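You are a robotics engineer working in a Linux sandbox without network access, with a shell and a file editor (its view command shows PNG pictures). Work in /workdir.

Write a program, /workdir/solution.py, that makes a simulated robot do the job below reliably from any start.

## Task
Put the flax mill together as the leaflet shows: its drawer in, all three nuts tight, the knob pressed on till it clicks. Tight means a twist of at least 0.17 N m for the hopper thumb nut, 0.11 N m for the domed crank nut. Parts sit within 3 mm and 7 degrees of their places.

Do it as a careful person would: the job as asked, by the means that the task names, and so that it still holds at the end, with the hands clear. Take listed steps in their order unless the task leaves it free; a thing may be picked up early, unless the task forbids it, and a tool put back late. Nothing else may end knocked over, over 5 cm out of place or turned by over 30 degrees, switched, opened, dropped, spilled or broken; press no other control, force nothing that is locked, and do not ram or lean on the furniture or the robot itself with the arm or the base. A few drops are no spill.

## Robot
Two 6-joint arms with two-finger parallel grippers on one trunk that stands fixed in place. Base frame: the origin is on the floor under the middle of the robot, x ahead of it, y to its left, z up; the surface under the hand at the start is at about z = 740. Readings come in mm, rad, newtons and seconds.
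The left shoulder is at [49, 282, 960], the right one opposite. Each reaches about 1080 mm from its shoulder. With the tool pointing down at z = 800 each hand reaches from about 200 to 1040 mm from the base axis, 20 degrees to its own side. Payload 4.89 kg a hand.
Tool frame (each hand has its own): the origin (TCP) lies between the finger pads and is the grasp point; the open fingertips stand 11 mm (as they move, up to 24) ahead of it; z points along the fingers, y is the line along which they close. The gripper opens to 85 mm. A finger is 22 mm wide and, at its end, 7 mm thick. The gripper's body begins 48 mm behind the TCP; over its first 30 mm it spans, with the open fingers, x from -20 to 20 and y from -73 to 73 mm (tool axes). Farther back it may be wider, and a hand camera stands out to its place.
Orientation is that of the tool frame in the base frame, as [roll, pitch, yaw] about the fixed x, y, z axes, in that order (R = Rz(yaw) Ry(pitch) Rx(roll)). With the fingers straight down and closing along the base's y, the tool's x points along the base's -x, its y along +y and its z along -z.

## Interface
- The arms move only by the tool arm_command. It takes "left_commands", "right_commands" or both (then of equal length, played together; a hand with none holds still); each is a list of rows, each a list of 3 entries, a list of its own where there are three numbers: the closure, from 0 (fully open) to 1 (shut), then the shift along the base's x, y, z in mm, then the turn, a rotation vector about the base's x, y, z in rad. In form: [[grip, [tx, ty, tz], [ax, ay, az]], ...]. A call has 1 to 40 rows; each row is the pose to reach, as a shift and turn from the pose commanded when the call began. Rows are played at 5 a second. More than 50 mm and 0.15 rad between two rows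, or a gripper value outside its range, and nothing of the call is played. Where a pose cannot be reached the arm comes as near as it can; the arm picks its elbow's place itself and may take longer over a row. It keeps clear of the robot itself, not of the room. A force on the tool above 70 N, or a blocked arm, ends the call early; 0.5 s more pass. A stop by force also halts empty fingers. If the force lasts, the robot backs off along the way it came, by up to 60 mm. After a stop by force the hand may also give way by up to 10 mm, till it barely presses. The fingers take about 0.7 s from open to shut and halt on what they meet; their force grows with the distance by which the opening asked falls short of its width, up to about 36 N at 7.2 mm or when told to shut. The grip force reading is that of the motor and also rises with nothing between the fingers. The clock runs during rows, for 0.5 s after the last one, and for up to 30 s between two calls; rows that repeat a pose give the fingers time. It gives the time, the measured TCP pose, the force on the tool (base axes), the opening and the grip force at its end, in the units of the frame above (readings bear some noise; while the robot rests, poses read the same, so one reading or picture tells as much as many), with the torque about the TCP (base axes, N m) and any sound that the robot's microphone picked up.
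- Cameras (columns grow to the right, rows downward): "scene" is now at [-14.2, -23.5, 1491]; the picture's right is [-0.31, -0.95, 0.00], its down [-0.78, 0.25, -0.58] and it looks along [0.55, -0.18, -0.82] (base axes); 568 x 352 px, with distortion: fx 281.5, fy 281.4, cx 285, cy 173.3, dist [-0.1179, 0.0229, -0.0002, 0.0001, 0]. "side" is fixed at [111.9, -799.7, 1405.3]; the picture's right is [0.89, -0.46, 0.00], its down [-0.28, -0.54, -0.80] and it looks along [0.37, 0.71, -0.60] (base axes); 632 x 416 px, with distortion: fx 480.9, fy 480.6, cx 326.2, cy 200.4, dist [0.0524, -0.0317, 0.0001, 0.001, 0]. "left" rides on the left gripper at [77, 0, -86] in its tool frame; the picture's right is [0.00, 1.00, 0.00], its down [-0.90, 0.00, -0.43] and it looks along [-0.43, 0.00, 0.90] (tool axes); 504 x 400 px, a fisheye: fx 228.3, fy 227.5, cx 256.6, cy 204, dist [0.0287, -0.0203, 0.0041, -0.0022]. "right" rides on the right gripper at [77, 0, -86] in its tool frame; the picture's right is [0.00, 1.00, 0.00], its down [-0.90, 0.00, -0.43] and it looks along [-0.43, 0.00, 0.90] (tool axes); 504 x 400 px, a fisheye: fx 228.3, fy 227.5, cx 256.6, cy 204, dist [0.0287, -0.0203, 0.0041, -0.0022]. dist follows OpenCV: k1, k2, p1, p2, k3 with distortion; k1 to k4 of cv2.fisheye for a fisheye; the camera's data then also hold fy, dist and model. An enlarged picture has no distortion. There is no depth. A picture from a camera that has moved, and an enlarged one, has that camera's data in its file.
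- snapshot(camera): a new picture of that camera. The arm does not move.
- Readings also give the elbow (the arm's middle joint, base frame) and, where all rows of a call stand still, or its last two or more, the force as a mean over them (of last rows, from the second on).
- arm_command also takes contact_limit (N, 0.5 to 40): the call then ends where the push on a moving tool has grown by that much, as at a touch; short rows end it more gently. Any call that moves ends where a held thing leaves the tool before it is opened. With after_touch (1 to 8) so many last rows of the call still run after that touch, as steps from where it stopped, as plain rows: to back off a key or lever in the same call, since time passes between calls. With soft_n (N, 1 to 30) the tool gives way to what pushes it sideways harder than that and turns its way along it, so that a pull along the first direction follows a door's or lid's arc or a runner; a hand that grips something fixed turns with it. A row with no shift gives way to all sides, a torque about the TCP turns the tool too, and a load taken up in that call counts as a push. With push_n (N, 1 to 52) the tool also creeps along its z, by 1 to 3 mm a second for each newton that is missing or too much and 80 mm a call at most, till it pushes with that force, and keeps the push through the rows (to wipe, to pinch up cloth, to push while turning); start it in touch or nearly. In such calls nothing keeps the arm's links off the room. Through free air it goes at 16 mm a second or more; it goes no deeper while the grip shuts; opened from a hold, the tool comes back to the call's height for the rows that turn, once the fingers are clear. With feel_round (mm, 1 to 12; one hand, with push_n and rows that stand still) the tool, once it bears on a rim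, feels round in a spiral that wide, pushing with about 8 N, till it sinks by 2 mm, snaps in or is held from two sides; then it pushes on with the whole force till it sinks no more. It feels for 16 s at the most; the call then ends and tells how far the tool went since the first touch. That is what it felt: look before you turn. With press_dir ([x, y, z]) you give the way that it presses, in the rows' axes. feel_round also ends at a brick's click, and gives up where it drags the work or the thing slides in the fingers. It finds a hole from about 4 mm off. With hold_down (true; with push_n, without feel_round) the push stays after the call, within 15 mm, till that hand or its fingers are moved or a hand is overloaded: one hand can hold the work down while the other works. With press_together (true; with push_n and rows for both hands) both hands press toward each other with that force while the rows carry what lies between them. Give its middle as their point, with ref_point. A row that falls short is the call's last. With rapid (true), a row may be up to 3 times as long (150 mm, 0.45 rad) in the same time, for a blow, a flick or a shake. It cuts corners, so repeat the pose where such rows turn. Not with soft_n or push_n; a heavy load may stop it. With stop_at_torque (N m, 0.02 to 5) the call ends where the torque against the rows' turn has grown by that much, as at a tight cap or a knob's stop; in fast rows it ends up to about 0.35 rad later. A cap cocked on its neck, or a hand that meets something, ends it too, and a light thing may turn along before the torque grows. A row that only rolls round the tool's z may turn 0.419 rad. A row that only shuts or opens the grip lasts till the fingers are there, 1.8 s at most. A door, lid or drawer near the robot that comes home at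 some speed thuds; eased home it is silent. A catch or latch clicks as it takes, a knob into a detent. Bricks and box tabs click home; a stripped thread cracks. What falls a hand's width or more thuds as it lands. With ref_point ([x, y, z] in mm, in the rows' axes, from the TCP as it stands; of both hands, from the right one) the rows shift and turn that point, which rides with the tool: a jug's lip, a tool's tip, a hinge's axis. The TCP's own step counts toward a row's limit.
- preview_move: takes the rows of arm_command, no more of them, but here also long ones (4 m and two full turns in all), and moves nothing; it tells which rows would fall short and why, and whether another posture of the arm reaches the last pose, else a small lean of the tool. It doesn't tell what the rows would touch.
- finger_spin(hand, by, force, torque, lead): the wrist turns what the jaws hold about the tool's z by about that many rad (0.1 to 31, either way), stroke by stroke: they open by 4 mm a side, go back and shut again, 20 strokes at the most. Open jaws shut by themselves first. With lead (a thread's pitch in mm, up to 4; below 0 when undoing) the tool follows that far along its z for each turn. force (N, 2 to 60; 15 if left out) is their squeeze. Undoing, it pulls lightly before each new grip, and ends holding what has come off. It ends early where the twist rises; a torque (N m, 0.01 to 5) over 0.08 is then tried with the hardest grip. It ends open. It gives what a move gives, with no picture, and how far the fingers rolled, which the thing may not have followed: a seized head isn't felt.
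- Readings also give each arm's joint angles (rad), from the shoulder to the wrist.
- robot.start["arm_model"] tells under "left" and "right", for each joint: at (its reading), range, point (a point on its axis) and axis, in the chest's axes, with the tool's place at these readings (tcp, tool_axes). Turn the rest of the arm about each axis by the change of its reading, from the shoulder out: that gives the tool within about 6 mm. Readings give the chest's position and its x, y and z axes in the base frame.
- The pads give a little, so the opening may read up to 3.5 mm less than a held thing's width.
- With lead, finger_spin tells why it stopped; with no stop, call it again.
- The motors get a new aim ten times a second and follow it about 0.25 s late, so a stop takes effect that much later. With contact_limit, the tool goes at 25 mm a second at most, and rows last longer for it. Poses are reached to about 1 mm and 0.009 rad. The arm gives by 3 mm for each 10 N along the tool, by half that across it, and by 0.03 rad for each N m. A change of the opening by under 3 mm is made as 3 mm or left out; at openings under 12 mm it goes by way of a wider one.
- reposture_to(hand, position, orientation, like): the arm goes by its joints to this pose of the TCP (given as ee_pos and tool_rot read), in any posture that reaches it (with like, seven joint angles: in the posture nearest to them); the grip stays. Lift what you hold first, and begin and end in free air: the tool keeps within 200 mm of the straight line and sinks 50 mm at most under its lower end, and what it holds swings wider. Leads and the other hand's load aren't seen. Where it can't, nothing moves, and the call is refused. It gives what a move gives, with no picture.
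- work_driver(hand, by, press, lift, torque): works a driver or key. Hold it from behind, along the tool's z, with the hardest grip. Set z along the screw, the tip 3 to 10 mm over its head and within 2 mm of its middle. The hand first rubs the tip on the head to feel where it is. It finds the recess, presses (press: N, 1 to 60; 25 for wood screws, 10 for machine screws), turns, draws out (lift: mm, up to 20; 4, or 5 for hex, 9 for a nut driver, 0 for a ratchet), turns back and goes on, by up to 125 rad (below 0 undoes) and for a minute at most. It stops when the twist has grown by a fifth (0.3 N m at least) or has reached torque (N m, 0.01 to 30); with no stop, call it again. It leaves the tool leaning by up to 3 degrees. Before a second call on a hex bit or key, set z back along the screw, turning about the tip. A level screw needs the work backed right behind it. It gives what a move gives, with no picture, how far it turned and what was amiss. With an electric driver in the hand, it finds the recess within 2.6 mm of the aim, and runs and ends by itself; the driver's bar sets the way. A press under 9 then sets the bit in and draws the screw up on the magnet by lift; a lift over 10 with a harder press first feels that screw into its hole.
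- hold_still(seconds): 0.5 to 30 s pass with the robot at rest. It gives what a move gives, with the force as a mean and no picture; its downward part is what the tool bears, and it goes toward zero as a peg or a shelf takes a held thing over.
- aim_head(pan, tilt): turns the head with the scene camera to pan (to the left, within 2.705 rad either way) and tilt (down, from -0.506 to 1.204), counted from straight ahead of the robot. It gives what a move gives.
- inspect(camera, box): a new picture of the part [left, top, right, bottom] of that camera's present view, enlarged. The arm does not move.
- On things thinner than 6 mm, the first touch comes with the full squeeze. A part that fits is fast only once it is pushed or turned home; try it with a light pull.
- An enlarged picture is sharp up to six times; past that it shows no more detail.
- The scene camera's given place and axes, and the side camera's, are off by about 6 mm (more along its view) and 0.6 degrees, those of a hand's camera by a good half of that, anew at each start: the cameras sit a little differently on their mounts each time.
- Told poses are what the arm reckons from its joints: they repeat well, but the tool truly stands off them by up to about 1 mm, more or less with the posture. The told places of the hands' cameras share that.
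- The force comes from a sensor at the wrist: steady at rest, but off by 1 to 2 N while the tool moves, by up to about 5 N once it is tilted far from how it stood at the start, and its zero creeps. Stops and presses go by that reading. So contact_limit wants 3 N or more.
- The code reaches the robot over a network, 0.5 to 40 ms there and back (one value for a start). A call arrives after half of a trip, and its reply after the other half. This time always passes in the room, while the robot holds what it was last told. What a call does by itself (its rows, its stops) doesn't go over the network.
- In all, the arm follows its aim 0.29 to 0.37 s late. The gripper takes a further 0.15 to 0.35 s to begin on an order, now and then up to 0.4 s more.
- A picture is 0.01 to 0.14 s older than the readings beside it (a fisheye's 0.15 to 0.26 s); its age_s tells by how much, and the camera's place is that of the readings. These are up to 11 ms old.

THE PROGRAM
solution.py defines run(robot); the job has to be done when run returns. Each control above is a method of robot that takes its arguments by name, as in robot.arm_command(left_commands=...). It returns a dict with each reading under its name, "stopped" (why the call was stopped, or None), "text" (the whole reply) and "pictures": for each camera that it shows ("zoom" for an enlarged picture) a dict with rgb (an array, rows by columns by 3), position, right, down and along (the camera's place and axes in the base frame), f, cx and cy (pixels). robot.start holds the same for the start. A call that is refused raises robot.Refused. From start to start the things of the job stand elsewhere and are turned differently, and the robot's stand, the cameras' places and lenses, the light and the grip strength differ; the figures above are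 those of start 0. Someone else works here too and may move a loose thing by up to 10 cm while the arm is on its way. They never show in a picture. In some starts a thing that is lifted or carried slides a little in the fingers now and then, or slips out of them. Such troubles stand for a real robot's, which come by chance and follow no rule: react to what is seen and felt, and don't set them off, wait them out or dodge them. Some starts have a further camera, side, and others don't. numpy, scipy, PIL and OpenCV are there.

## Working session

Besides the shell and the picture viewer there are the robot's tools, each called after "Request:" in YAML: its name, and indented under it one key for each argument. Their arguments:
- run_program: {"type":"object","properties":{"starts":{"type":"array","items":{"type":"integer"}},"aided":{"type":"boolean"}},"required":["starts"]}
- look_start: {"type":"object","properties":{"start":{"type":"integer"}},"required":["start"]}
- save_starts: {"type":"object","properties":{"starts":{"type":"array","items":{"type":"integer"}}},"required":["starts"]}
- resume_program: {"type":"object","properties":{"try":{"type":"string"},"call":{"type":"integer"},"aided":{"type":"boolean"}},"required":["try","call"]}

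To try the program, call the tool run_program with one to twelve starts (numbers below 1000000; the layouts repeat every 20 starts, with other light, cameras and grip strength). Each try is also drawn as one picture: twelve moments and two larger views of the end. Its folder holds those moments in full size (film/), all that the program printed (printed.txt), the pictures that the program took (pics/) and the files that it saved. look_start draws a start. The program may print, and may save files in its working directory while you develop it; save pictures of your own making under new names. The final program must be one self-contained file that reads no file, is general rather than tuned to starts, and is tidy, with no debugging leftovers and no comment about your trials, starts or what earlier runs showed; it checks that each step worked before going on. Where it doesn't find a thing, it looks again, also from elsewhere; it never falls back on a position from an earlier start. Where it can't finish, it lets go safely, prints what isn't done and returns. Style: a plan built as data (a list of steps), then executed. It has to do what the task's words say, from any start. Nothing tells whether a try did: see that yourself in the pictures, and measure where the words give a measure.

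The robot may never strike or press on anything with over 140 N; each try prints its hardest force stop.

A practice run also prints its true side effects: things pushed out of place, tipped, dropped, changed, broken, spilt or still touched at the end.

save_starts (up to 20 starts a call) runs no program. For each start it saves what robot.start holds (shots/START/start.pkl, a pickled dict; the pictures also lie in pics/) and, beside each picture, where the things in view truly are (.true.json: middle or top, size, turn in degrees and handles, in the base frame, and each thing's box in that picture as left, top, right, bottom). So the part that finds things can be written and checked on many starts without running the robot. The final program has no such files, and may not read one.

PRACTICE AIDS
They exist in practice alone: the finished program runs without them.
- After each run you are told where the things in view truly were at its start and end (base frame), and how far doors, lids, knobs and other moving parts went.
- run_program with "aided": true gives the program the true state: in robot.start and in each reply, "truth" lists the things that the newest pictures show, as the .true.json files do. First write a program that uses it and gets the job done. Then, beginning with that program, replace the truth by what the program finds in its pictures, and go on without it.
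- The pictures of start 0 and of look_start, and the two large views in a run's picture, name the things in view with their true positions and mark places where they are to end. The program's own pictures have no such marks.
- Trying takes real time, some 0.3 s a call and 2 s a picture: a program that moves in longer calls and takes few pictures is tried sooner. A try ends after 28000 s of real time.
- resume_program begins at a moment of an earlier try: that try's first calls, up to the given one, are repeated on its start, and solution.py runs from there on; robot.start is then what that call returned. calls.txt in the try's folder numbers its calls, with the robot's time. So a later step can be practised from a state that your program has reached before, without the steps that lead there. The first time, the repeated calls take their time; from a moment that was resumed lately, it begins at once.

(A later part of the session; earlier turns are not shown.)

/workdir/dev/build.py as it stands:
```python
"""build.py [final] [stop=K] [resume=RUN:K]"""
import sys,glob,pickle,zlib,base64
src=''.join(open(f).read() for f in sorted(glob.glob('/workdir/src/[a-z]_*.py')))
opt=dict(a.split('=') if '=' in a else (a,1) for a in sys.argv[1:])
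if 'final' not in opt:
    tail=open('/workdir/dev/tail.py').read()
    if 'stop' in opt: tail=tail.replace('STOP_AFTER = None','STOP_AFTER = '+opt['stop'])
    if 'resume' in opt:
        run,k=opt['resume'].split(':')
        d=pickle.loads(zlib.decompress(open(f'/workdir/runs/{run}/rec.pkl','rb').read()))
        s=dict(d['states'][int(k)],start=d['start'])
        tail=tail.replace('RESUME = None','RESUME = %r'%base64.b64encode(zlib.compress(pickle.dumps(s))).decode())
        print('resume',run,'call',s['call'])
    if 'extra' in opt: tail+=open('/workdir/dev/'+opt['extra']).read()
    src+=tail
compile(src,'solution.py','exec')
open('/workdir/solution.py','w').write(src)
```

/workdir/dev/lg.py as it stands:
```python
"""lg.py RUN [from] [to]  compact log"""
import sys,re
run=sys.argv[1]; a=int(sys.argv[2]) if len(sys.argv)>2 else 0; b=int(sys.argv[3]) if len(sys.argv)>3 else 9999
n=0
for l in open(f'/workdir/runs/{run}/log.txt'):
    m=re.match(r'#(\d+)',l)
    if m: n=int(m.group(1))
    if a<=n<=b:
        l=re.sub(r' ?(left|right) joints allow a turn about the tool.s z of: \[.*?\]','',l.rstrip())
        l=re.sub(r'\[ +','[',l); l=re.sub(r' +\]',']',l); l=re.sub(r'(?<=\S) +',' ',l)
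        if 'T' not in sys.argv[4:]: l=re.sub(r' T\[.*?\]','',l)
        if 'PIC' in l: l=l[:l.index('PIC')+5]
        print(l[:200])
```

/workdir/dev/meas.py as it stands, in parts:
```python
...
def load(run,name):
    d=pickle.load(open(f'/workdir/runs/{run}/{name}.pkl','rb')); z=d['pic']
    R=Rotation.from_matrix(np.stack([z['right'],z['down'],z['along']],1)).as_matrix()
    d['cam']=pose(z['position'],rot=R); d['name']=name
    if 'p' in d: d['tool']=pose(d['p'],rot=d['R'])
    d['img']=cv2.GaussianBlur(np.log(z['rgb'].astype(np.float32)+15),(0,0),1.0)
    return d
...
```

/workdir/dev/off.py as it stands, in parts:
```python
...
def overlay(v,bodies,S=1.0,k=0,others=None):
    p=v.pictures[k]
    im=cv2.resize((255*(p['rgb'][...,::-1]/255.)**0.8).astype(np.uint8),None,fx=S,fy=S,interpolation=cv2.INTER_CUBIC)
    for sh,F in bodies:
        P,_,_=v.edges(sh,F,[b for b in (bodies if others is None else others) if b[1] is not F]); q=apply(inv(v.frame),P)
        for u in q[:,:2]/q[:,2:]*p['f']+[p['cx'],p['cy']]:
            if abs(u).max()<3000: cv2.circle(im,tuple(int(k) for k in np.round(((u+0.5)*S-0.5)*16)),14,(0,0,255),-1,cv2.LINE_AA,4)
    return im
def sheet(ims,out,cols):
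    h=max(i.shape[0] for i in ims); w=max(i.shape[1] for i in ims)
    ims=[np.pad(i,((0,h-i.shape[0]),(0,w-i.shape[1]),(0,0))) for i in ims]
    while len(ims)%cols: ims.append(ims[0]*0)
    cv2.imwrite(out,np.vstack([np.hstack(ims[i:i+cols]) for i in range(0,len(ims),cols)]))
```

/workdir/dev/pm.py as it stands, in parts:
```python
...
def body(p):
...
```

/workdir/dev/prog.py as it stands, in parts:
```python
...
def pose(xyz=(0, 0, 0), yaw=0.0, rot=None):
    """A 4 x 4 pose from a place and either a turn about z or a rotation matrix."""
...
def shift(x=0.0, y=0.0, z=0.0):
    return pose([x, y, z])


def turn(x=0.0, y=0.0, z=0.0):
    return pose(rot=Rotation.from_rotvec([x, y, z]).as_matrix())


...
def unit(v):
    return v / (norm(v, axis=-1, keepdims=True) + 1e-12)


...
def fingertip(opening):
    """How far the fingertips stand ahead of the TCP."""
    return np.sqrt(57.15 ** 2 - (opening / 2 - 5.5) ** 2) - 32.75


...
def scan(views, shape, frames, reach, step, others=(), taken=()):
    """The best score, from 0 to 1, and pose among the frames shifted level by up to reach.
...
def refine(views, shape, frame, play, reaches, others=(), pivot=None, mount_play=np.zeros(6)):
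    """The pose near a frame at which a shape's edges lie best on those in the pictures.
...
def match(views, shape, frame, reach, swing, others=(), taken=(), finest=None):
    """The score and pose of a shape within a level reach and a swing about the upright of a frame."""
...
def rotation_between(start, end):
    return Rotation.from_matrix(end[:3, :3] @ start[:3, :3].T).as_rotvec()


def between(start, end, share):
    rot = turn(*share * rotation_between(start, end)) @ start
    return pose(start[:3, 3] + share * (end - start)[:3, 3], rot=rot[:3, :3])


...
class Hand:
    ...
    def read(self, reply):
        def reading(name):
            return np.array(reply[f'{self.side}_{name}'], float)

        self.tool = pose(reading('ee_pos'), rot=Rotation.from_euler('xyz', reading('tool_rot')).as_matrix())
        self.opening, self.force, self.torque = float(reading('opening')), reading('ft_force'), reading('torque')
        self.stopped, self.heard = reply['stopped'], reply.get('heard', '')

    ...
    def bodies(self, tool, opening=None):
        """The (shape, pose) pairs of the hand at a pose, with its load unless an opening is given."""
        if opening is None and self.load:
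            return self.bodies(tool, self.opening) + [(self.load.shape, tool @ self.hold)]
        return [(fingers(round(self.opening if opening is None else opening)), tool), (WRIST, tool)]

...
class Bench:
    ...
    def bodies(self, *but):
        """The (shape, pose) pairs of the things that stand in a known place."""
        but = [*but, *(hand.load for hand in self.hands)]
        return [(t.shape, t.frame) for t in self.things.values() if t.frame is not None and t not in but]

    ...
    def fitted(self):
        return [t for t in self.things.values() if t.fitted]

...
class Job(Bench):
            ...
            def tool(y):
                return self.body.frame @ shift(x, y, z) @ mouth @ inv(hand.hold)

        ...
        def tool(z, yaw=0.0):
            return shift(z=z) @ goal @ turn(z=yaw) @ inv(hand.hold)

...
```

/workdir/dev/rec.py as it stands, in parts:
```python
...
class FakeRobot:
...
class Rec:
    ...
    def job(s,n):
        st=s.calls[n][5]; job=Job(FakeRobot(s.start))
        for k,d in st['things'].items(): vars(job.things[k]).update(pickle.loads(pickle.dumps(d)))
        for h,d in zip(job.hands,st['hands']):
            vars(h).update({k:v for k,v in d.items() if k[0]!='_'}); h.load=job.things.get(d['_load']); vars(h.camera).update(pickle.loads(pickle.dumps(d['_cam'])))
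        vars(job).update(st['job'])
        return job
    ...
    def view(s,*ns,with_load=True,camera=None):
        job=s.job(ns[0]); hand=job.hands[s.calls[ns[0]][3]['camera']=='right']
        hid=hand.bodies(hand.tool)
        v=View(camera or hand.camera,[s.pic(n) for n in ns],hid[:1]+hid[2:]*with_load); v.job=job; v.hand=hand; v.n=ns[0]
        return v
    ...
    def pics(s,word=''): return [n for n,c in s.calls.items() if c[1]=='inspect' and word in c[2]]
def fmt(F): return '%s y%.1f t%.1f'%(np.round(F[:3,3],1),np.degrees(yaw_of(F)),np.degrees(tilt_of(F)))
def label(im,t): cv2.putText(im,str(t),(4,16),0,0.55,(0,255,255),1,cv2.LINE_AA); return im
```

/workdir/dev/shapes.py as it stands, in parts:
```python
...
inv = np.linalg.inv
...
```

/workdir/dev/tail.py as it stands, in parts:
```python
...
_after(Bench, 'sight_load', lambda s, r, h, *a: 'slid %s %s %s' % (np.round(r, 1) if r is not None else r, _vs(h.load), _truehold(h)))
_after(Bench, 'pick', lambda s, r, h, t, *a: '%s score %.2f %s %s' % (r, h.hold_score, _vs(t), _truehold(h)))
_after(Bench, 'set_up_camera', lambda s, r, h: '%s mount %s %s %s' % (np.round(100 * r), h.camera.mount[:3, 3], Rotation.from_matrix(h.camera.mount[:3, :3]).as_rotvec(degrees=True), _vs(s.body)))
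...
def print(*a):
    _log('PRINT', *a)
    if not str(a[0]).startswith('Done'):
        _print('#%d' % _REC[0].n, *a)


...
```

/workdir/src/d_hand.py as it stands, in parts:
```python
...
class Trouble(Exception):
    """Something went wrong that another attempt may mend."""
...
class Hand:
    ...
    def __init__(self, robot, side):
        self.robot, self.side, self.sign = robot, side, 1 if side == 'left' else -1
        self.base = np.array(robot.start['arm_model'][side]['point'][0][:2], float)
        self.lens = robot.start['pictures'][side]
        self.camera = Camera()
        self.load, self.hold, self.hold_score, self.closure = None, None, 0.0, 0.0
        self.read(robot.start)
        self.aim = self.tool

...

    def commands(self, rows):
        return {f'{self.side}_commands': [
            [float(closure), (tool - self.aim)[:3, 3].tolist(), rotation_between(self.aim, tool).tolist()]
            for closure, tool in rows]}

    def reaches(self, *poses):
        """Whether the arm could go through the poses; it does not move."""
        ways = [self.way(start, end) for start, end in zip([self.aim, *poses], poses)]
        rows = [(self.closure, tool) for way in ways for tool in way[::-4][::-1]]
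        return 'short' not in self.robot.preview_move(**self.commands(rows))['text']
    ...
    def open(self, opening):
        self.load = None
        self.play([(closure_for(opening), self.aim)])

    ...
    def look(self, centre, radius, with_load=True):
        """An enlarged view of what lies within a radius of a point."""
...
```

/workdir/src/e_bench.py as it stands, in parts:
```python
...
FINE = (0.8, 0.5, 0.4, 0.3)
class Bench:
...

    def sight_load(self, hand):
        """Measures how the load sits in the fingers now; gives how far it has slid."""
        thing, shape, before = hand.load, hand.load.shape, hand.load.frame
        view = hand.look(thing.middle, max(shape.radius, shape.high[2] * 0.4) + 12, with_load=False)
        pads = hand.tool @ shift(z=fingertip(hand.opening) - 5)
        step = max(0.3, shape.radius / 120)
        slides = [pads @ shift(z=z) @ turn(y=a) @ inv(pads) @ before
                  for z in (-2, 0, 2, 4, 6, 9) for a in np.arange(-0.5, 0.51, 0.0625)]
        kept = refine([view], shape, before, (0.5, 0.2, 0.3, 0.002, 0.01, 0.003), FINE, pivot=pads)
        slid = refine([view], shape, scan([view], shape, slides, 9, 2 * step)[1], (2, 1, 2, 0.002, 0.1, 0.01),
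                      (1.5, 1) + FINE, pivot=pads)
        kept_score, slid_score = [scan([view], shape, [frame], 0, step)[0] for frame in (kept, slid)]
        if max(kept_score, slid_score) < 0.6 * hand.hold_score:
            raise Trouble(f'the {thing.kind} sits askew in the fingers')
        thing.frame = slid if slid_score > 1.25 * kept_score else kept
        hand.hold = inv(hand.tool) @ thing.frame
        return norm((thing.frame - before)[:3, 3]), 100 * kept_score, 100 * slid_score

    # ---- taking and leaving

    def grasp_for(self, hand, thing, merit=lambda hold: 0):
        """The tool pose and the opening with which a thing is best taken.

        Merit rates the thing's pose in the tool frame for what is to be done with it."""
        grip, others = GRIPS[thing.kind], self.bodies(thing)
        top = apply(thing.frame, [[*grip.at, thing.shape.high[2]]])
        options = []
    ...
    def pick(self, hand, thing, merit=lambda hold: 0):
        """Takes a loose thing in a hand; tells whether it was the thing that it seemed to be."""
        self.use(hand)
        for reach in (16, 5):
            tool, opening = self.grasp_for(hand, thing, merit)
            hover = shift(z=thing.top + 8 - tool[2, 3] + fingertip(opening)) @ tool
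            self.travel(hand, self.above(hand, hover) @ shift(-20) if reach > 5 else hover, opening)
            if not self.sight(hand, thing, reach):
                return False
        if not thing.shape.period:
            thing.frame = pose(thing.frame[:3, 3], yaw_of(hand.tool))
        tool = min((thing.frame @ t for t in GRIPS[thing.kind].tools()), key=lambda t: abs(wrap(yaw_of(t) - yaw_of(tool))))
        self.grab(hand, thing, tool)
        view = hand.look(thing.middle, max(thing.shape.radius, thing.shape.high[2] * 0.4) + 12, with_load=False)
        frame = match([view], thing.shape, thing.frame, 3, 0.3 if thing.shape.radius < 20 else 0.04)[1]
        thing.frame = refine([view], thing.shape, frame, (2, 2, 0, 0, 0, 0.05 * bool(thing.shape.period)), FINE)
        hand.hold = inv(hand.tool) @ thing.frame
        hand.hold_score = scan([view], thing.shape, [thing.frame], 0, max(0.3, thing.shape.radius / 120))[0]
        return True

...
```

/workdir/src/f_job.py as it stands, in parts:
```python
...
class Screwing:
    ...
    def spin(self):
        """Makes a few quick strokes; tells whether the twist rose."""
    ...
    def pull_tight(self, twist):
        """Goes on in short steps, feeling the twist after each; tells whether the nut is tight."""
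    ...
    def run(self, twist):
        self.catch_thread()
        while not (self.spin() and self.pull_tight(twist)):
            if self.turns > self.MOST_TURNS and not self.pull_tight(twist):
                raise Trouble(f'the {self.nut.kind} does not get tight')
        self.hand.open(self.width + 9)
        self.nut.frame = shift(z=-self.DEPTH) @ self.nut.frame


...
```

```bash
cd /workdir/dev; cat > v5.py <<'E'
from rec import *
ims=[]
for run,kind in (('020_start17','domed nut'),('020_start13','ring'),('020_start9','spindle'),('020_start13','thumb nut')):
    R=Rec(run)
    n=[n for n in R.pics('sight_load') if any(h.load and h.load.kind==kind for h in R.job(n).hands)][0]
    p=max(k for k in R.pics() if k<n and R.calls[k][2]=='pick')
    v=R.view(n,with_load=False); hold=v.hand.hold; sh=v.hand.load.shape
    u=R.view(p,with_load=False)
    print(kind,p,n,fmt(hold),R.calls[p][3],R.calls[n][3],u.hand.opening,v.hand.opening, fmt(inv(u.hand.tool)@u.told),fmt(inv(v.hand.tool)@v.told))
    ims+=[label(overlay(u,[(sh,u.hand.tool@hold)],0.8),p),label(overlay(v,[(sh,v.hand.tool@hold)],0.8),n)]
sheet(ims,'../pics/v.png',4)
E
python3 v5.py
```

```text
domed nut 243 248 [-0.1  0.6 27. ] y-0.1 t179.9 {'camera': 'right', 'box': [220, 204, 304, 288]} {'camera': 'right', 'box': [221, 204, 305, 288]} 23.8 23.8 [ 77.    0.5 -86.7] y89.9 t25.3 [ 76.5  -0.6 -87. ] y90.0 t25.7
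ring 112 116 [-0.3  1.  35.7] y47.4 t179.8 {'camera': 'left', 'box': [193, 178, 325, 310]} {'camera': 'left', 'box': [194, 178, 326, 310]} 44.1 44.1 [ 76.4   0.5 -87.1] y89.9 t25.6 [ 76.4  -0.2 -87.3] y89.8 t25.6
spindle 91 95 [ -0.1   0.5 110.1] y-4.5 t179.8 {'camera': 'right', 'box': [185, 143, 327, 286]} {'camera': 'right', 'box': [185, 143, 328, 286]} 6.6 6.6 [ 77.4   0.6 -86.6] y90.0 t25.5 [ 76.6   0.5 -86.8] y90.0 t25.5Traceback (most recent call last):
  File "/workdir/dev/v5.py", line 6, in <module>
    p=max(k for k in R.pics() if k<n and R.calls[k][2]=='pick')
ValueError: max() iterable argument is empty
```

View /workdir/pics/v.png

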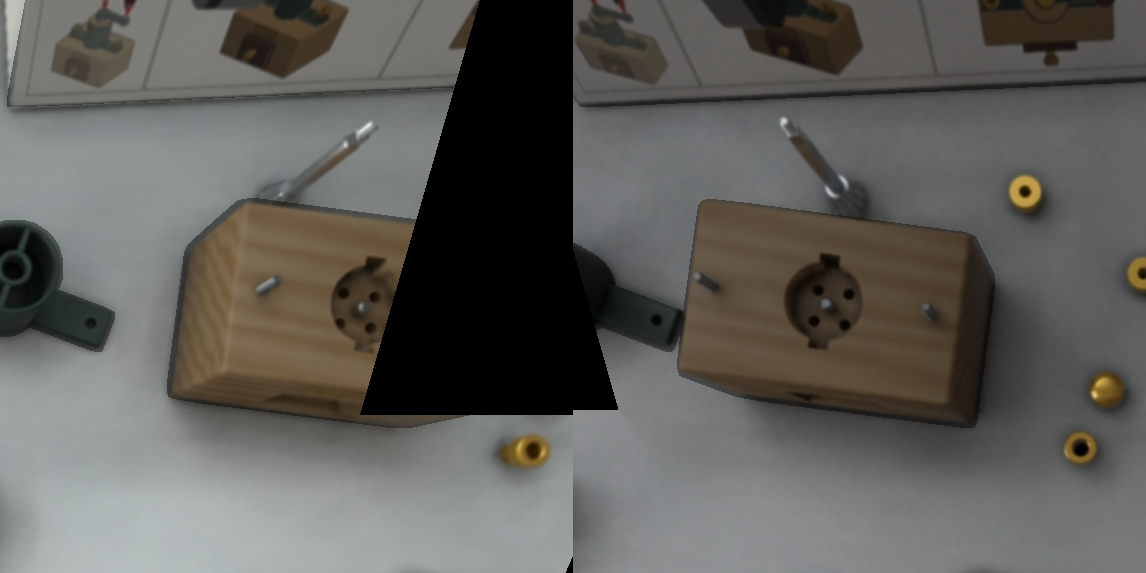

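```bash
cd /workdir/dev; cat > p2.py <<'E'
from rec import *
R=Rec('020_start17')
job=Job(FakeRobot(R.start))
print([k for k in R.calls[248][4]], R.calls[248][4]['pictures']['zoom'].keys())
for n in R.pics()[20:50:2]+[243,248]:
    c=R.calls[n]; v=R.view(n); h=v.hand; T0=h.tool
    s='%d %s'%(n,fmt(inv(T0)@v.told))
    if h.side+'_ee_pos' in c[4]:
        h.read(c[4]); s+=' | '+fmt(inv(h.tool)@v.told)
    print(s, c[4]['pictures']['zoom'].get('age_s'))
E
python3 p2.py
```

```text
['stopped', '5.64 times; it has an f, cx and cy of its own', 'truth', 'pictures'] dict_keys(['position', 'right', 'down', 'along', 'f', 'cx', 'cy', 'age_s'])
32 [ 77.    0.5 -86.8] y89.9 t25.3 0.21
36 [ 77.1   0.7 -87. ] y90.0 t25.4 0.201
44 [ 77.2  -0.6 -87.4] y89.9 t25.3 0.256
46 [ 77.2  -0.5 -87.4] y89.9 t25.3 0.245
48 [ 76.7   0.2 -86.7] y90.0 t25.3 0.224
50 [ 76.7   0.1 -86.7] y90.0 t25.3 0.214
54 [ 77.4  -0.6 -87.7] y89.8 t25.3 0.223
56 [ 77.4  -0.7 -87.7] y89.9 t25.3 0.257
58 [ 77.    0.3 -86.4] y90.0 t25.3 0.202
60 [ 76.9   0.4 -86.4] y90.0 t25.3 0.225
65 [ 77.   -0.2 -86.9] y89.8 t25.5 0.218
71 [ 77.1  -0.4 -86.9] y90.0 t25.5 0.197
77 [ 77.3   0.3 -86.6] y89.9 t25.4 0.224
91 [ 77.1  -0.6 -87.5] y90.0 t25.3 0.248
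97 [ 77.1  -0.8 -87.4] y89.9 t25.4 0.237
243 [ 77.    0.5 -86.7] y89.9 t25.3 0.216
248 [ 76.5  -0.6 -87. ] y90.0 t25.7 0.22
```

```bash
cd /workdir/dev; cat > p3.py <<'E'
from rec import *
allr=[]
for run in ('020_start2','020_start4','020_start17','020_start8'):
    R=Rec(run)
    for side in ('left','right'):
        ns=[n for n in R.pics() if R.calls[n][3]['camera']==side]
        rel=[inv(R.job(n).hands[side=='right'].tool)@R.view(n).told for n in ns[::3]]
        L=pose(np.mean([r[:3,3] for r in rel],0),rot=Rotation.from_matrix([r[:3,:3] for r in rel]).mean().as_matrix())
        d=np.array([np.r_[(inv(L)@r)[:3,3],np.degrees(rotation_between(L,r))] for r in rel])
        res=[]
        for n in [n for n in R.pics('sight_mill') if n in ns]:
            row=[]
            for share in (0,0.5,1):
                v=R.view(n); j=v.job
                v.told=between(v.told,v.hand.tool@L,share)
                mill=j.mill(); others=j.bodies(*j.fitted())
                f=match([v],mill,j.body.frame,3,0.02,others,finest=0.6)[1]
                f=refine([v],mill,f,(2,2,0,0,0,0.03),(1.2,0.8,0.6),others)
                row.append(f[:2,3])
            res.append(row)
        res=np.array(res)
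        print(run,side,fmt(L),'sd',d.std(0),len(res))
        if len(res)>3:
            sd=np.sqrt((np.diff(res,axis=0)**2).mean((0,2))/2); print('   ',sd); allr.append(sd)
print(np.mean(allr,0))
E
python3 p3.py
```

```text
020_start2 left [ 77.3  -0.5 -87.3] y90.1 t25.5 sd [0.14 0.41 0.27 0.03 0.03 0.02] 3
020_start2 right [ 76.8   0.3 -86.6] y90.1 t25.5 sd [0.23 0.27 0.18 0.03 0.04 0.05] 9
    [0.31 0.32 0.34]
020_start4 left [ 76.4   0.5 -87.1] y90.0 t25.4 sd [0.43 0.48 0.28 0.07 0.03 0.03] 3
020_start4 right [ 76.8  -0.3 -86.6] y90.0 t25.5 sd [0.31 0.22 0.21 0.06 0.05 0.04] 10
    [0.29 0.28 0.35]
020_start17 left [ 77.1  -0.7 -87.4] y89.9 t25.4 sd [0.18 0.52 0.32 0.04 0.06 0.04] 3
020_start17 right [ 76.9   0.4 -86.8] y90.0 t25.4 sd [0.3  0.27 0.19 0.08 0.1  0.03] 9
    [0.33 0.37 0.46]
020_start8 left [ 76.6   0.6 -87.2] y90.0 t25.5 sd [0.44 0.44 0.21 0.05 0.02 0.03] 3
020_start8 right [ 76.6  -0.3 -86.7] y90.0 t25.5 sd [0.24 0.26 0.13 0.03 0.04 0.04] 7
    [0.33 0.39 0.47]
[0.32 0.34 0.4 ]
```

```bash
cd /workdir; python3 - <<'E'
import re
def sub(f,a,b):
    s=open(f).read(); assert s.count(a)==1,(f,a,s.count(a)); open(f,'w').write(s.replace(a,b))
sub('src/d_hand.py','''    def commands(self, rows):
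        return {f'{self.side}_commands': [
            [float(closure), (tool - self.aim)[:3, 3].tolist(), rotation_between(self.aim, tool).tolist()]
            for closure, tool in rows]}
''','''    def commands(self, rows):
        """Rows as the robot takes them, their turns running on past a half turn without a jump."""
        commands, last = [], np.zeros(3)
        for closure, tool in rows:
            short = rotation_between(self.aim, tool)
            last = min(short, short - 2 * pi * unit(short), key=lambda v: norm(v - last))
            commands.append([float(closure), (tool - self.aim)[:3, 3].tolist(), last.tolist()])
        return {f'{self.side}_commands': commands}
''')
sub('src/d_hand.py','''        self.load, self.hold, self.hold_score, self.closure = None, None, 0.0, 0.0
''','''        self.load, self.hold, self.closure = None, None, 0.0
        self.pictured, self.pictured_score = None, 0.0
''')
s=open('src/e_bench.py').read()
a=s.index('    def sight_load'); b=s.index('    # ---- taking and leaving')
s=s[:a]+'''    def look_at_load(self, hand):
        shape = hand.load.shape
        return hand.look(hand.load.middle, max(shape.radius, shape.high[2] * 0.4) + 12, with_load=False)

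    def note_hold(self, hand, view, frame):
        """Keeps in mind how the load sits in the fingers, and how it then looks to the camera."""
        hand.load.frame, hand.hold, hand.pictured = frame, inv(hand.tool) @ frame, inv(view.frame) @ frame

    def sight_load(self, hand):
        """Measures how the load sits in the fingers now; it may have slid or swung between the pads."""
        shape, view = hand.load.shape, self.look_at_load(hand)
        before, step = view.frame @ hand.pictured, max(0.3, shape.radius / 120)
        pads = hand.tool @ shift(z=fingertip(hand.opening) - 5)
        frame = refine([view], shape, before, (0.3, 0.4, 0.3, 0.002, 0.01, 0.003), FINE, pivot=pads)
        score = scan([view], shape, [frame], 0, step)[0]
        if score < 0.8 * hand.pictured_score:
            slides = [pads @ shift(z=z) @ turn(y=a) @ inv(pads) @ before
                      for z in range(-2, 13) for a in np.arange(-0.5, 0.51, 0.0625)]
            slid = scan([view], shape, slides, max(1.2, shape.radius / 8), 2 * step)[1]
            slid = refine([view], shape, slid, (1, 0.7, 2, 0.002, 0.1, 0.01), (1.5, 1) + FINE, pivot=pads)
            slid_score = scan([view], shape, [slid], 0, step)[0]
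            if slid_score > 1.25 * score:
                frame, score = slid, slid_score
        if score < 0.5 * hand.pictured_score:
            raise Trouble(f'the {hand.load.kind} sits askew in the fingers')
        self.note_hold(hand, view, frame)
        return norm((frame - before)[:3, 3]), 100 * score

'''+s[b:]
open('src/e_bench.py','w').write(s)
sub('src/e_bench.py','''        view = hand.look(thing.middle, max(thing.shape.radius, thing.shape.high[2] * 0.4) + 12, with_load=False)
        frame = match([view], thing.shape, thing.frame, 3, 0.3 if thing.shape.radius < 20 else 0.04)[1]
        thing.frame = refine([view], thing.shape, frame, (2, 2, 0, 0, 0, 0.05 * bool(thing.shape.period)), FINE)
        hand.hold = inv(hand.tool) @ thing.frame
        hand.hold_score = scan([view], thing.shape, [thing.frame], 0, max(0.3, thing.shape.radius / 120))[0]
''','''        view = self.look_at_load(hand)
        frame = match([view], thing.shape, thing.frame, 3, 0.3 if thing.shape.radius < 20 else 0.04)[1]
        frame = refine([view], thing.shape, frame, (2, 2, 0, 0, 0, 0.05 * bool(thing.shape.period)), FINE)
        self.note_hold(hand, view, frame)
        hand.pictured_score = scan([view], thing.shape, [frame], 0, max(0.3, thing.shape.radius / 120))[0]
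''')
sub('src/f_job.py','''        while not (self.spin() and self.pull_tight(twist)):
            if self.turns > self.MOST_TURNS and not self.pull_tight(twist):
                raise Trouble(f'the {self.nut.kind} does not get tight')
''','''        while not ((self.spin() or self.turns > self.MOST_TURNS) and self.pull_tight(twist)):
            if self.turns > self.MOST_TURNS + 2:
                raise Trouble(f'the {self.nut.kind} does not get tight')
''')
sub('dev/tail.py','h.hold_score','h.pictured_score')
E
python3 dev/build.py
```

```text
(no output)
```

Request:
run_program:
  starts: [3]
  aided: true

```text
start 3: the program ran to its end; ended at 802 s after 394 calls; force stops 0; side effects: none; picture: runs/022_start3/film.png
truly, at the start (base frame, mm): mill body middle [584.0, -66.0, 789.0], turned -98.0 degrees; burr ring middle [377.0, -25.0, 751.0], turned -154.0 degrees; burr spindle middle [679.0, -52.0, 792.0], turned 14.0 degrees; mill hopper middle [616.0, 140.0, 766.0], turned -110.0 degrees; flanged bush middle [504.0, -216.0, 751.0], turned 20.0 degrees; hopper cover middle [388.0, -147.0, 744.0], turned -82.0 degrees; spacer collar middle [513.0, -338.0, 745.0], turned 176.0 degrees; mill crank middle [381.0, -348.0, 752.0], turned 85.0 degrees; meal drawer middle [460.0, 212.0, 761.0], turned -176.0 degrees; hopper thumb nut middle [679.0, -178.0, 747.0], turned 75.0 degrees; hopper thumb nut middle [623.0, -258.0, 747.0], turned 70.0 degrees; domed crank nut middle [545.0, -233.0, 749.0], turned 1.0 degrees; crank knob middle [596.0, -311.0, 756.0], turned 165.0 degrees; leaflet middle [850.0, -72.0, 873.0], turned -87.0 degrees
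truly, at the end (base frame, mm): mill body middle [583.0, -66.0, 789.0], turned -97.0 degrees; burr ring middle [583.0, -67.0, 819.0], turned -97.0 degrees; burr spindle middle [583.0, -66.0, 861.0], turned 42.0 degrees; mill hopper middle [583.0, -67.0, 846.0], turned -97.0 degrees; flanged bush middle [583.0, -66.0, 872.0], turned 33.0 degrees; hopper cover middle [583.0, -66.0, 876.0], turned -89.0 degrees; spacer collar middle [582.0, -66.0, 888.0], turned -157.0 degrees; mill crank middle [557.0, -38.0, 901.0], turned 132.0 degrees; meal drawer middle [563.0, -63.0, 773.0], turned -97.0 degrees; hopper thumb nut middle [591.0, -1.0, 833.0], turned -37.0 degrees; hopper thumb nut middle [574.0, -132.0, 833.0], turned -24.0 degrees; domed crank nut middle [582.0, -65.0, 912.0], turned 167.0 degrees; crank knob middle [533.0, -10.0, 910.0], turned -170.0 degrees; leaflet middle [850.0, -72.0, 873.0], turned -87.0 degrees
#308 Trying to press the knob till it clicks: the right hand did not get there: out of reach.
#351 Trying to press the knob till it clicks: the right hand did not get there: out of reach.
#394 Trying to press the knob till it clicks: the right hand did not get there: out of reach.
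#394 Not done: press the knob till it clicks; take the hands away.
last step 17 calls 394 clock 801.9 MB 491
```

```bash
cd /workdir; python3 dev/lg.py 022_start3 0 9999 T | awk '/STEP 7 /,/STEP 8 /' | sed -E 's/tighten>//; s/pull_tight/pt/' | cut -c1-150; python3 dev/lg.py 022_start3 0 309 T | awk '/STEP 14 /,/zzz/' | sed -E 's/tighten>//; s/pull_tight/pt/' | grep -v -E "PIC|match" | cut -c1-170
```

```text
STEP 7 tighten the first thumb nut
#127 t218 catch_thread R9 [592.1 -0.7 860.5] y-136 o22.0 F[-0.2 -0.1 -0.2] T[0.07 -0.01 0.03] stop_at=0.12
#128 t219 catch_thread>open R1 [592.9 -0.8 860.6] y-136 o30.4 F[0.1 -0.3 -0.1] T[0.05 -0.02 0.]
#129 t220 catch_thread R1 [592.9 -0.8 860.6] y-136 o30.4 F[0.4 -0.3 -0.5] T[0.03 0.04 0.]
#130 t231 spin R31 [591.9 -0.6 859.8] y-136 o22.8 F[-4.2 -2.4 0.8] T[0. 0.14 0.01] stop_at=0.11
#131 t242 spin R31 [591.6 -0.8 859.6] y-137 o22.8 F[-3.2 -0.6 2.2] T[0.02 0.05 0.01] stop_at=0.11
#132 t253 spin R31 [591.6 -0.3 858.5] y-137 o22.4 F[-3.2 -0.7 0.6] T[0.13 0.17 0.01] stop_at=0.11
#133 t264 spin R31 [591.5 -0.2 858.2] y-136 o22.8 F[-3. 0.3 2.8] T[0. 0.03 0.] stop_at=0.11
#134 t275 spin R31 [591.2 -0.5 857.1] y-137 o22.0 F[-3.5 -0.4 0.] T[0.08 -0.06 0.01] stop_at=0.11
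#135 t286 spin R31 [590.9 -0.3 857.] y-137 o22.8 F[-3.4 0.2 2.7] T[0.06 -0.03 0.01] stop_at=0.11
#136 t297 spin R31 [590.6 -0.3 855.7] y-136 o22.8 F[-3.5 0.4 -0.3] T[0.01 -0.02 0.] stop_at=0.11
#137 t308 spin R31 [589.9 -0.6 854.8] y-137 o22.8 F[-3. 0. 0.1] T[0.03 0.17 0.02] stop_at=0.11
#138 t319 spin R31 [589.9 -0.3 854.5] y-136 o22.4 F[-3.7 0.3 -0.5] T[0.02 -0.04 0.02] stop_at=0.11
#139 t323 spin R31 [590.4 -0.3 854.6] y-94 o22.4 F[-0.6 -0.1 -0.2] T[0.04 -0.1 -0.19] stop_at=0.11 STOP 11 (right): the torque grew by the amount aske
#140 t326 pt R5 [590.3 -0.3 854.5] y-60 o22.4 F[-0.3 0. 0.3] T[0.05 -0.1 0.09]
#141 t327 pt R2 [590.3 -0.3 854.5] y-65 o22.4 F[0.6 0. -0.4] T[0.02 -0.01 0.3]
#142 t328 pt R2 [590.3 -0.3 854.5] y-67 o22.4 F[0.2 0.1 -0.4] T[0. -0.05 0.35]
#143 t330 pt R2 [590.3 -0.2 854.5] y-70 o22.4 F[0.6 0.1 -0.5] T[-0.02 0.05 0.37]
#144 t331 open R1 [590.3 -0.2 854.5] y-71 o31.1 F[0.5 -0.4 -0.4] T[0.06 0.04 0.]
PRINT Done: tighten the first thumb nut.
STEP 8 start the second thumb nut
STEP 14 start the domed nut
#241 t553 pick>travel R10 [565.3 -232.1 956.8] y0 o37.4 F[-0.3 -0.1 -0.6] T[0.02 -0.08 0.]
   = sight True domed nut [545.5 -232.8 740.] y-0.0 t0.0 ERR [0.5 0.2 -0.] y0.0 tt0
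#244 t555 pick>travel R9 [545. -232.5 788.9] y0 o37.4 F[0.5 -0.3 -0.3] T[0.06 0.02 0.01]
   = sight True domed nut [546.3 -232.9 740.] y-0.0 t0.0 ERR [1.3 0.1 -0.] y0.0 tt0
#246 t558 pick>grab R4 [546.1 -232.8 767.4] y0 o37.4 F[0. -0.5 -0.7] T[0.08 -0.04 0.] contact=5
#247 t559 pick>grab>open R1 [546. -232.8 767.6] y0 o23.4 F[0. -0.3 0.2] T[0.05 0. 0.01]
   = pick True score 0.49 domed nut [546.3 -232. 740.] y0.1 t0.0 ERR [1.3 -0. 0.] y0.0 tt0 HOLD [1. 0.8 18.6]
#249 t566 inspect_host>travel R30 [583.3 -65.1 959.4] y173 o23.4 F[-0.1 -0.4 -0.8] T[0.06 -0.06 0.]
   = sight_mill body [582.9 -65.9 740.] y-97.1 t0.0 ERR [-0.1 0.1 -0.] y-0.1 tt0
   = inspect_host spindle [580.2 -65.4 808.] y80.4 t0.0 ERR [-2.8 0.6 -0.] y31.4 tt1
#252 t570 lower R6 [580.9 -64.8 948.9] y173 o23.4 F[-0.1 -0.4 -0.9] T[0.07 -0.06 0.01]
   = sight_load slid [0.1 36.5] domed nut [581.7 -64.4 921.5] y173.0 t0.0 ERR [-0.3 0.6 -0.5] y0.0 tt0 HOLD [1.1 -0. 18.9]
#254 t572 lower R4 [580.7 -65.8 935.6] y173 o23.4 F[0.5 -0.2 0.] T[0.03 -0.14 0.] contact=5 STOP 4 (right): TOUCH
PRINT Done: start the domed nut.
STEP 15 tighten the domed nut
#255 t576 travel L13 [486.6 12.6 958.1] y-39 o35.7 F[3. 3.5 1.8] T[-0.31 0.47 -0.37]
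#256 t579 tighten L2 [520. -15.3 904.3] y-39 o35.7 F[2.6 3.4 1.3] T[-0.35 0.39 -0.34] contact=6
#257 t583 catch_thread R14 [581.2 -64.8 935.7] y58 o23.4 F[5.6 -1.2 -1.4] T[-0.02 -0.35 0.03] stop_at=0.12
#258 t585 catch_thread>open R1 [581.7 -65. 935.6] y58 o31.1 F[0. -0.1 -0.5] T[0.02 -0.04 0.01]
#259 t586 catch_thread R1 [580.2 -65.4 935.6] y58 o31.1 F[0. 0.2 -0.8] T[-0.02 -0.04 -0.01]
#260 t597 spin R38 [582.3 -66.2 935.] y-7 o23.4 F[4.8 -1.7 0.4] T[-0.1 -0.11 0.02] stop_at=0.11
#261 t604 spin R21 [581.8 -66.1 934.2] y-8 o24.1 F[3.4 -0.3 -0.4] T[-0.07 -0.09 0.03] stop_at=0.11
#262 t610 spin R21 [581.8 -66.4 933.7] y-7 o23.1 F[3.3 -1.4 -1.] T[-0.12 -0.12 0.02] stop_at=0.11
#263 t616 spin R21 [582. -66.1 933.1] y-7 o23.4 F[3.4 -1.1 0.] T[-0.09 -0.09 0.02] stop_at=0.11
#264 t622 spin R21 [582.3 -66. 932.2] y-8 o24.1 F[1.5 -1.7 -0.5] T[-0.15 -0.06 0.04] stop_at=0.11
#265 t628 spin R21 [582.4 -66.3 931.7] y-7 o23.4 F[-0.2 0. -0.6] T[-0.1 -0.03 0.02] stop_at=0.11
#266 t635 spin R21 [581.9 -66.1 931.3] y-7 o23.4 F[-0.7 0. -0.7] T[-0.06 -0.1 0.01] stop_at=0.11
#267 t641 spin R21 [581.9 -65.9 930.9] y-7 o24.1 F[0.7 -1.2 -0.7] T[-0.12 0.04 0.03] stop_at=0.11
#268 t647 spin R21 [582.1 -66.3 930.4] y-7 o23.4 F[0.3 -0.4 -0.4] T[-0.04 -0.04 0.02] stop_at=0.11
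#269 t653 spin R21 [582. -66.2 930.1] y21 o23.4 F[1.2 0.1 -0.6] T[-0.01 -0.01 0.01] stop_at=0.11 STOP 21 (right): the torque grew by the amount asked; the commanded pose 
#270 t657 pt R10 [581.8 -66.1 930.2] y180 o24.1 F[0.2 0. -0.6] T[0.02 -0.04 0.01]
#271 t658 pt R2 [581.7 -66.2 930.2] y174 o24.1 F[-0.2 -0.2 -0.6] T[-0.05 -0.03 0.05]
#272 t659 pt R2 [581.7 -66.2 930.2] y172 o24.1 F[-0.2 -0.3 -0.6] T[-0.03 -0.02 0.13]
#273 t660 pt R2 [581.7 -66.2 930.2] y169 o24.1 F[0. -0.3 -0.6] T[-0.03 -0.03 0.19]
#274 t662 pt R2 [581.8 -66.4 930.2] y166 o24.1 F[0.1 -0.7 -0.4] T[-0.04 -0.04 0.25]
#275 t662 pt R2 [581.7 -66.4 930.2] y163 o24.1 F[-0.4 -0.8 -0.3] T[0. -0.07 0.2]
#276 t664 open R1 [581.7 -66.4 930.2] y163 o32.9 F[-0.4 0.1 -0.4] T[-0.01 -0.09 0.01]
#277 t665 tighten L2 [486.4 13. 958.4] y-39 o35.7 F[3.2 3.3 2.1] T[-0.26 0.52 -0.39]
#278 t667 park>travel L10 [399.1 430.1 1089.9] y-0 o35.7 F[0.5 0.3 0.2] T[-0.03 0.07 0.02]
PRINT Done: tighten the domed nut.
STEP 16 set the knob on its pin
#280 t673 pick>travel R25 [615.5 -309.6 958.7] y0 o41.6 F[0.2 0.2 -0.4] T[-0.03 0.01 0.]
   = sight True knob [596.3 -310. 740.] y-0.0 t0.0 ERR [0.3 1. -0.] y0.0 tt0
#283 t676 pick>travel R9 [596.5 -310.3 802.7] y-0 o41.6 F[0. 0.1 -0.3] T[-0.03 -0.04 0.02]
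   = sight True knob [596.2 -309.9 740.] y-0.0 t0.0 ERR [0.2 1.1 0.] y0.0 tt0
#285 t678 pick>grab R4 [596. -310.1 778.1] y-0 o41.6 F[0. 0.3 0.1] T[-0.04 -0.04 0.02] contact=5
#286 t680 pick>grab>open R1 [595.9 -310.1 778.1] y-0 o27.6 F[-0.1 -0.2 0.] T[0.02 -0.05 0.01]
   = pick True score 0.49 knob [595.7 -309.2 740.] y-0.4 t0.0 ERR [-0.3 0.8 0.] y0.0 tt0 HOLD [-0.2 0.1 22.1]
#288 t684 inspect_host>travel R16 [559. -7.3 971.4] y23 o27.6 F[0.7 -0.6 -0.4] T[0.09 0.05 0.]
   = sight_mill body [583.5 -65.9 740.] y-97.3 t0.0 ERR [1.5 0.1 -0.] y-0.3 tt0
   = inspect_host crank [582.6 -64.9 892.5] y134.8 t0.5 ERR [2.1 -0.5 4.5] y0.8 tt3
#291 t688 lower R6 [532.2 -15. 964.4] y23 o27.6 F[0.4 0.2 -0.5] T[-0.03 0.02 0.01]
   = sight_load slid [0. 41.5] knob [532.3 -14.2 926.9] y22.6 t0.3 ERR [-0.7 0.8 -0.1] y0.0 tt0 HOLD [-0.7 -0.3 21.4]
#293 t690 lower R4 [531.1 -13.9 945.1] y23 o27.6 F[-0.7 0.8 0.7] T[0.04 -0.03 0.] contact=5 STOP 4 (right): TOUCH
#294 t695 lower R3 [530.2 -11.9 932.9] y23 o27.6 F[0.3 -0.1 0.3] T[-0.07 -0.05 0.02] push_n=6 feel_ro=3 the right tool went since the first touch: [-1.3, 1.6, -11.8] | ST
#295 t696 lower R1 [530.2 -11.8 937.] y23 o27.6 F[-0.2 0. -1.1] T[-0.01 -0.05 0.] contact=5
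#296 t697 release>open R1 [530.2 -11.8 937.1] y23 o38.1 F[0.3 0. -0.8] T[-0.02 0.01 0.01]
PRINT Done: set the knob on its pin.
STEP 17 press the knob till it clicks
#297 t698 press_on R1 [531.8 -14. 973.1] y23 o38.1 F[-0.4 0.4 -0.4] T[-0.08 -0.08 -0.02]
#298 t700 press_on>open R1 [531.7 -13.9 973.2] y23 o0.0 F[0.1 0.2 -0.6] T[-0.04 -0.01 -0.01]
#299 t701 press_on R1 [531.8 -13.4 951.1] y23 o0.0 F[0.2 0. 0.9] T[0.03 0. -0.01] contact=3 STOP 1 (right): TOUCH
#300 t702 press_on>rise R1 [531.9 -13.6 950.5] y23 o0.0 F[-0.3 0.9 2.8] T[-0.09 -0.02 0.] contact=30
#301 t703 press_on>rise R1 [532. -13.4 950.2] y23 o0.0 F[-0.2 0.9 3.8] T[-0.08 0. 0.] contact=30
#302 t704 press_on>rise R1 [531.6 -13.7 949.2] y23 o0.0 F[-0.7 1.5 6.2] T[-0.02 0.03 0.] contact=30
#303 t705 press_on>rise R1 [531.7 -13.2 948.5] y23 o0.0 F[-0.6 1. 7.1] T[-0.04 0.01 0.] contact=30
#304 t706 press_on>rise R1 [531.8 -13.3 947.8] y23 o0.0 F[-0.8 1.9 8.8] T[-0.06 0.04 0.01] contact=30
#305 t707 press_on>rise R1 [531.6 -12.8 946.8] y23 o0.0 F[-1.5 1.2 11.1] T[-0.02 -0.1 0.] contact=30
#306 t708 press_on>rise R1 [531.5 -12.8 946.5] y23 o0.0 F[-2. 1.9 12.4] T[-0.01 -0.07 0.] contact=30
#307 t708 press_on>rise R1 [531.6 -12.3 945.7] y23 o0.0 F[-4.3 3.9 14.4] T[0.01 -0.03 0.01] contact=30 heard: snap
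#308 t710 press_on R1 [531.9 -14. 969.8] y23 o0.0 F[0. -0.1 -0.5] T[0. -0.02 0.]
PRINT Trying to press the knob till it clicks: the right hand did not get there: out of reach.
#309 t710 recover L1 [399.3 430.2 1090.1] y-0 o35.7 F[0.8 -0.3 0.2] T[0.04 0.11 -0.01]
```

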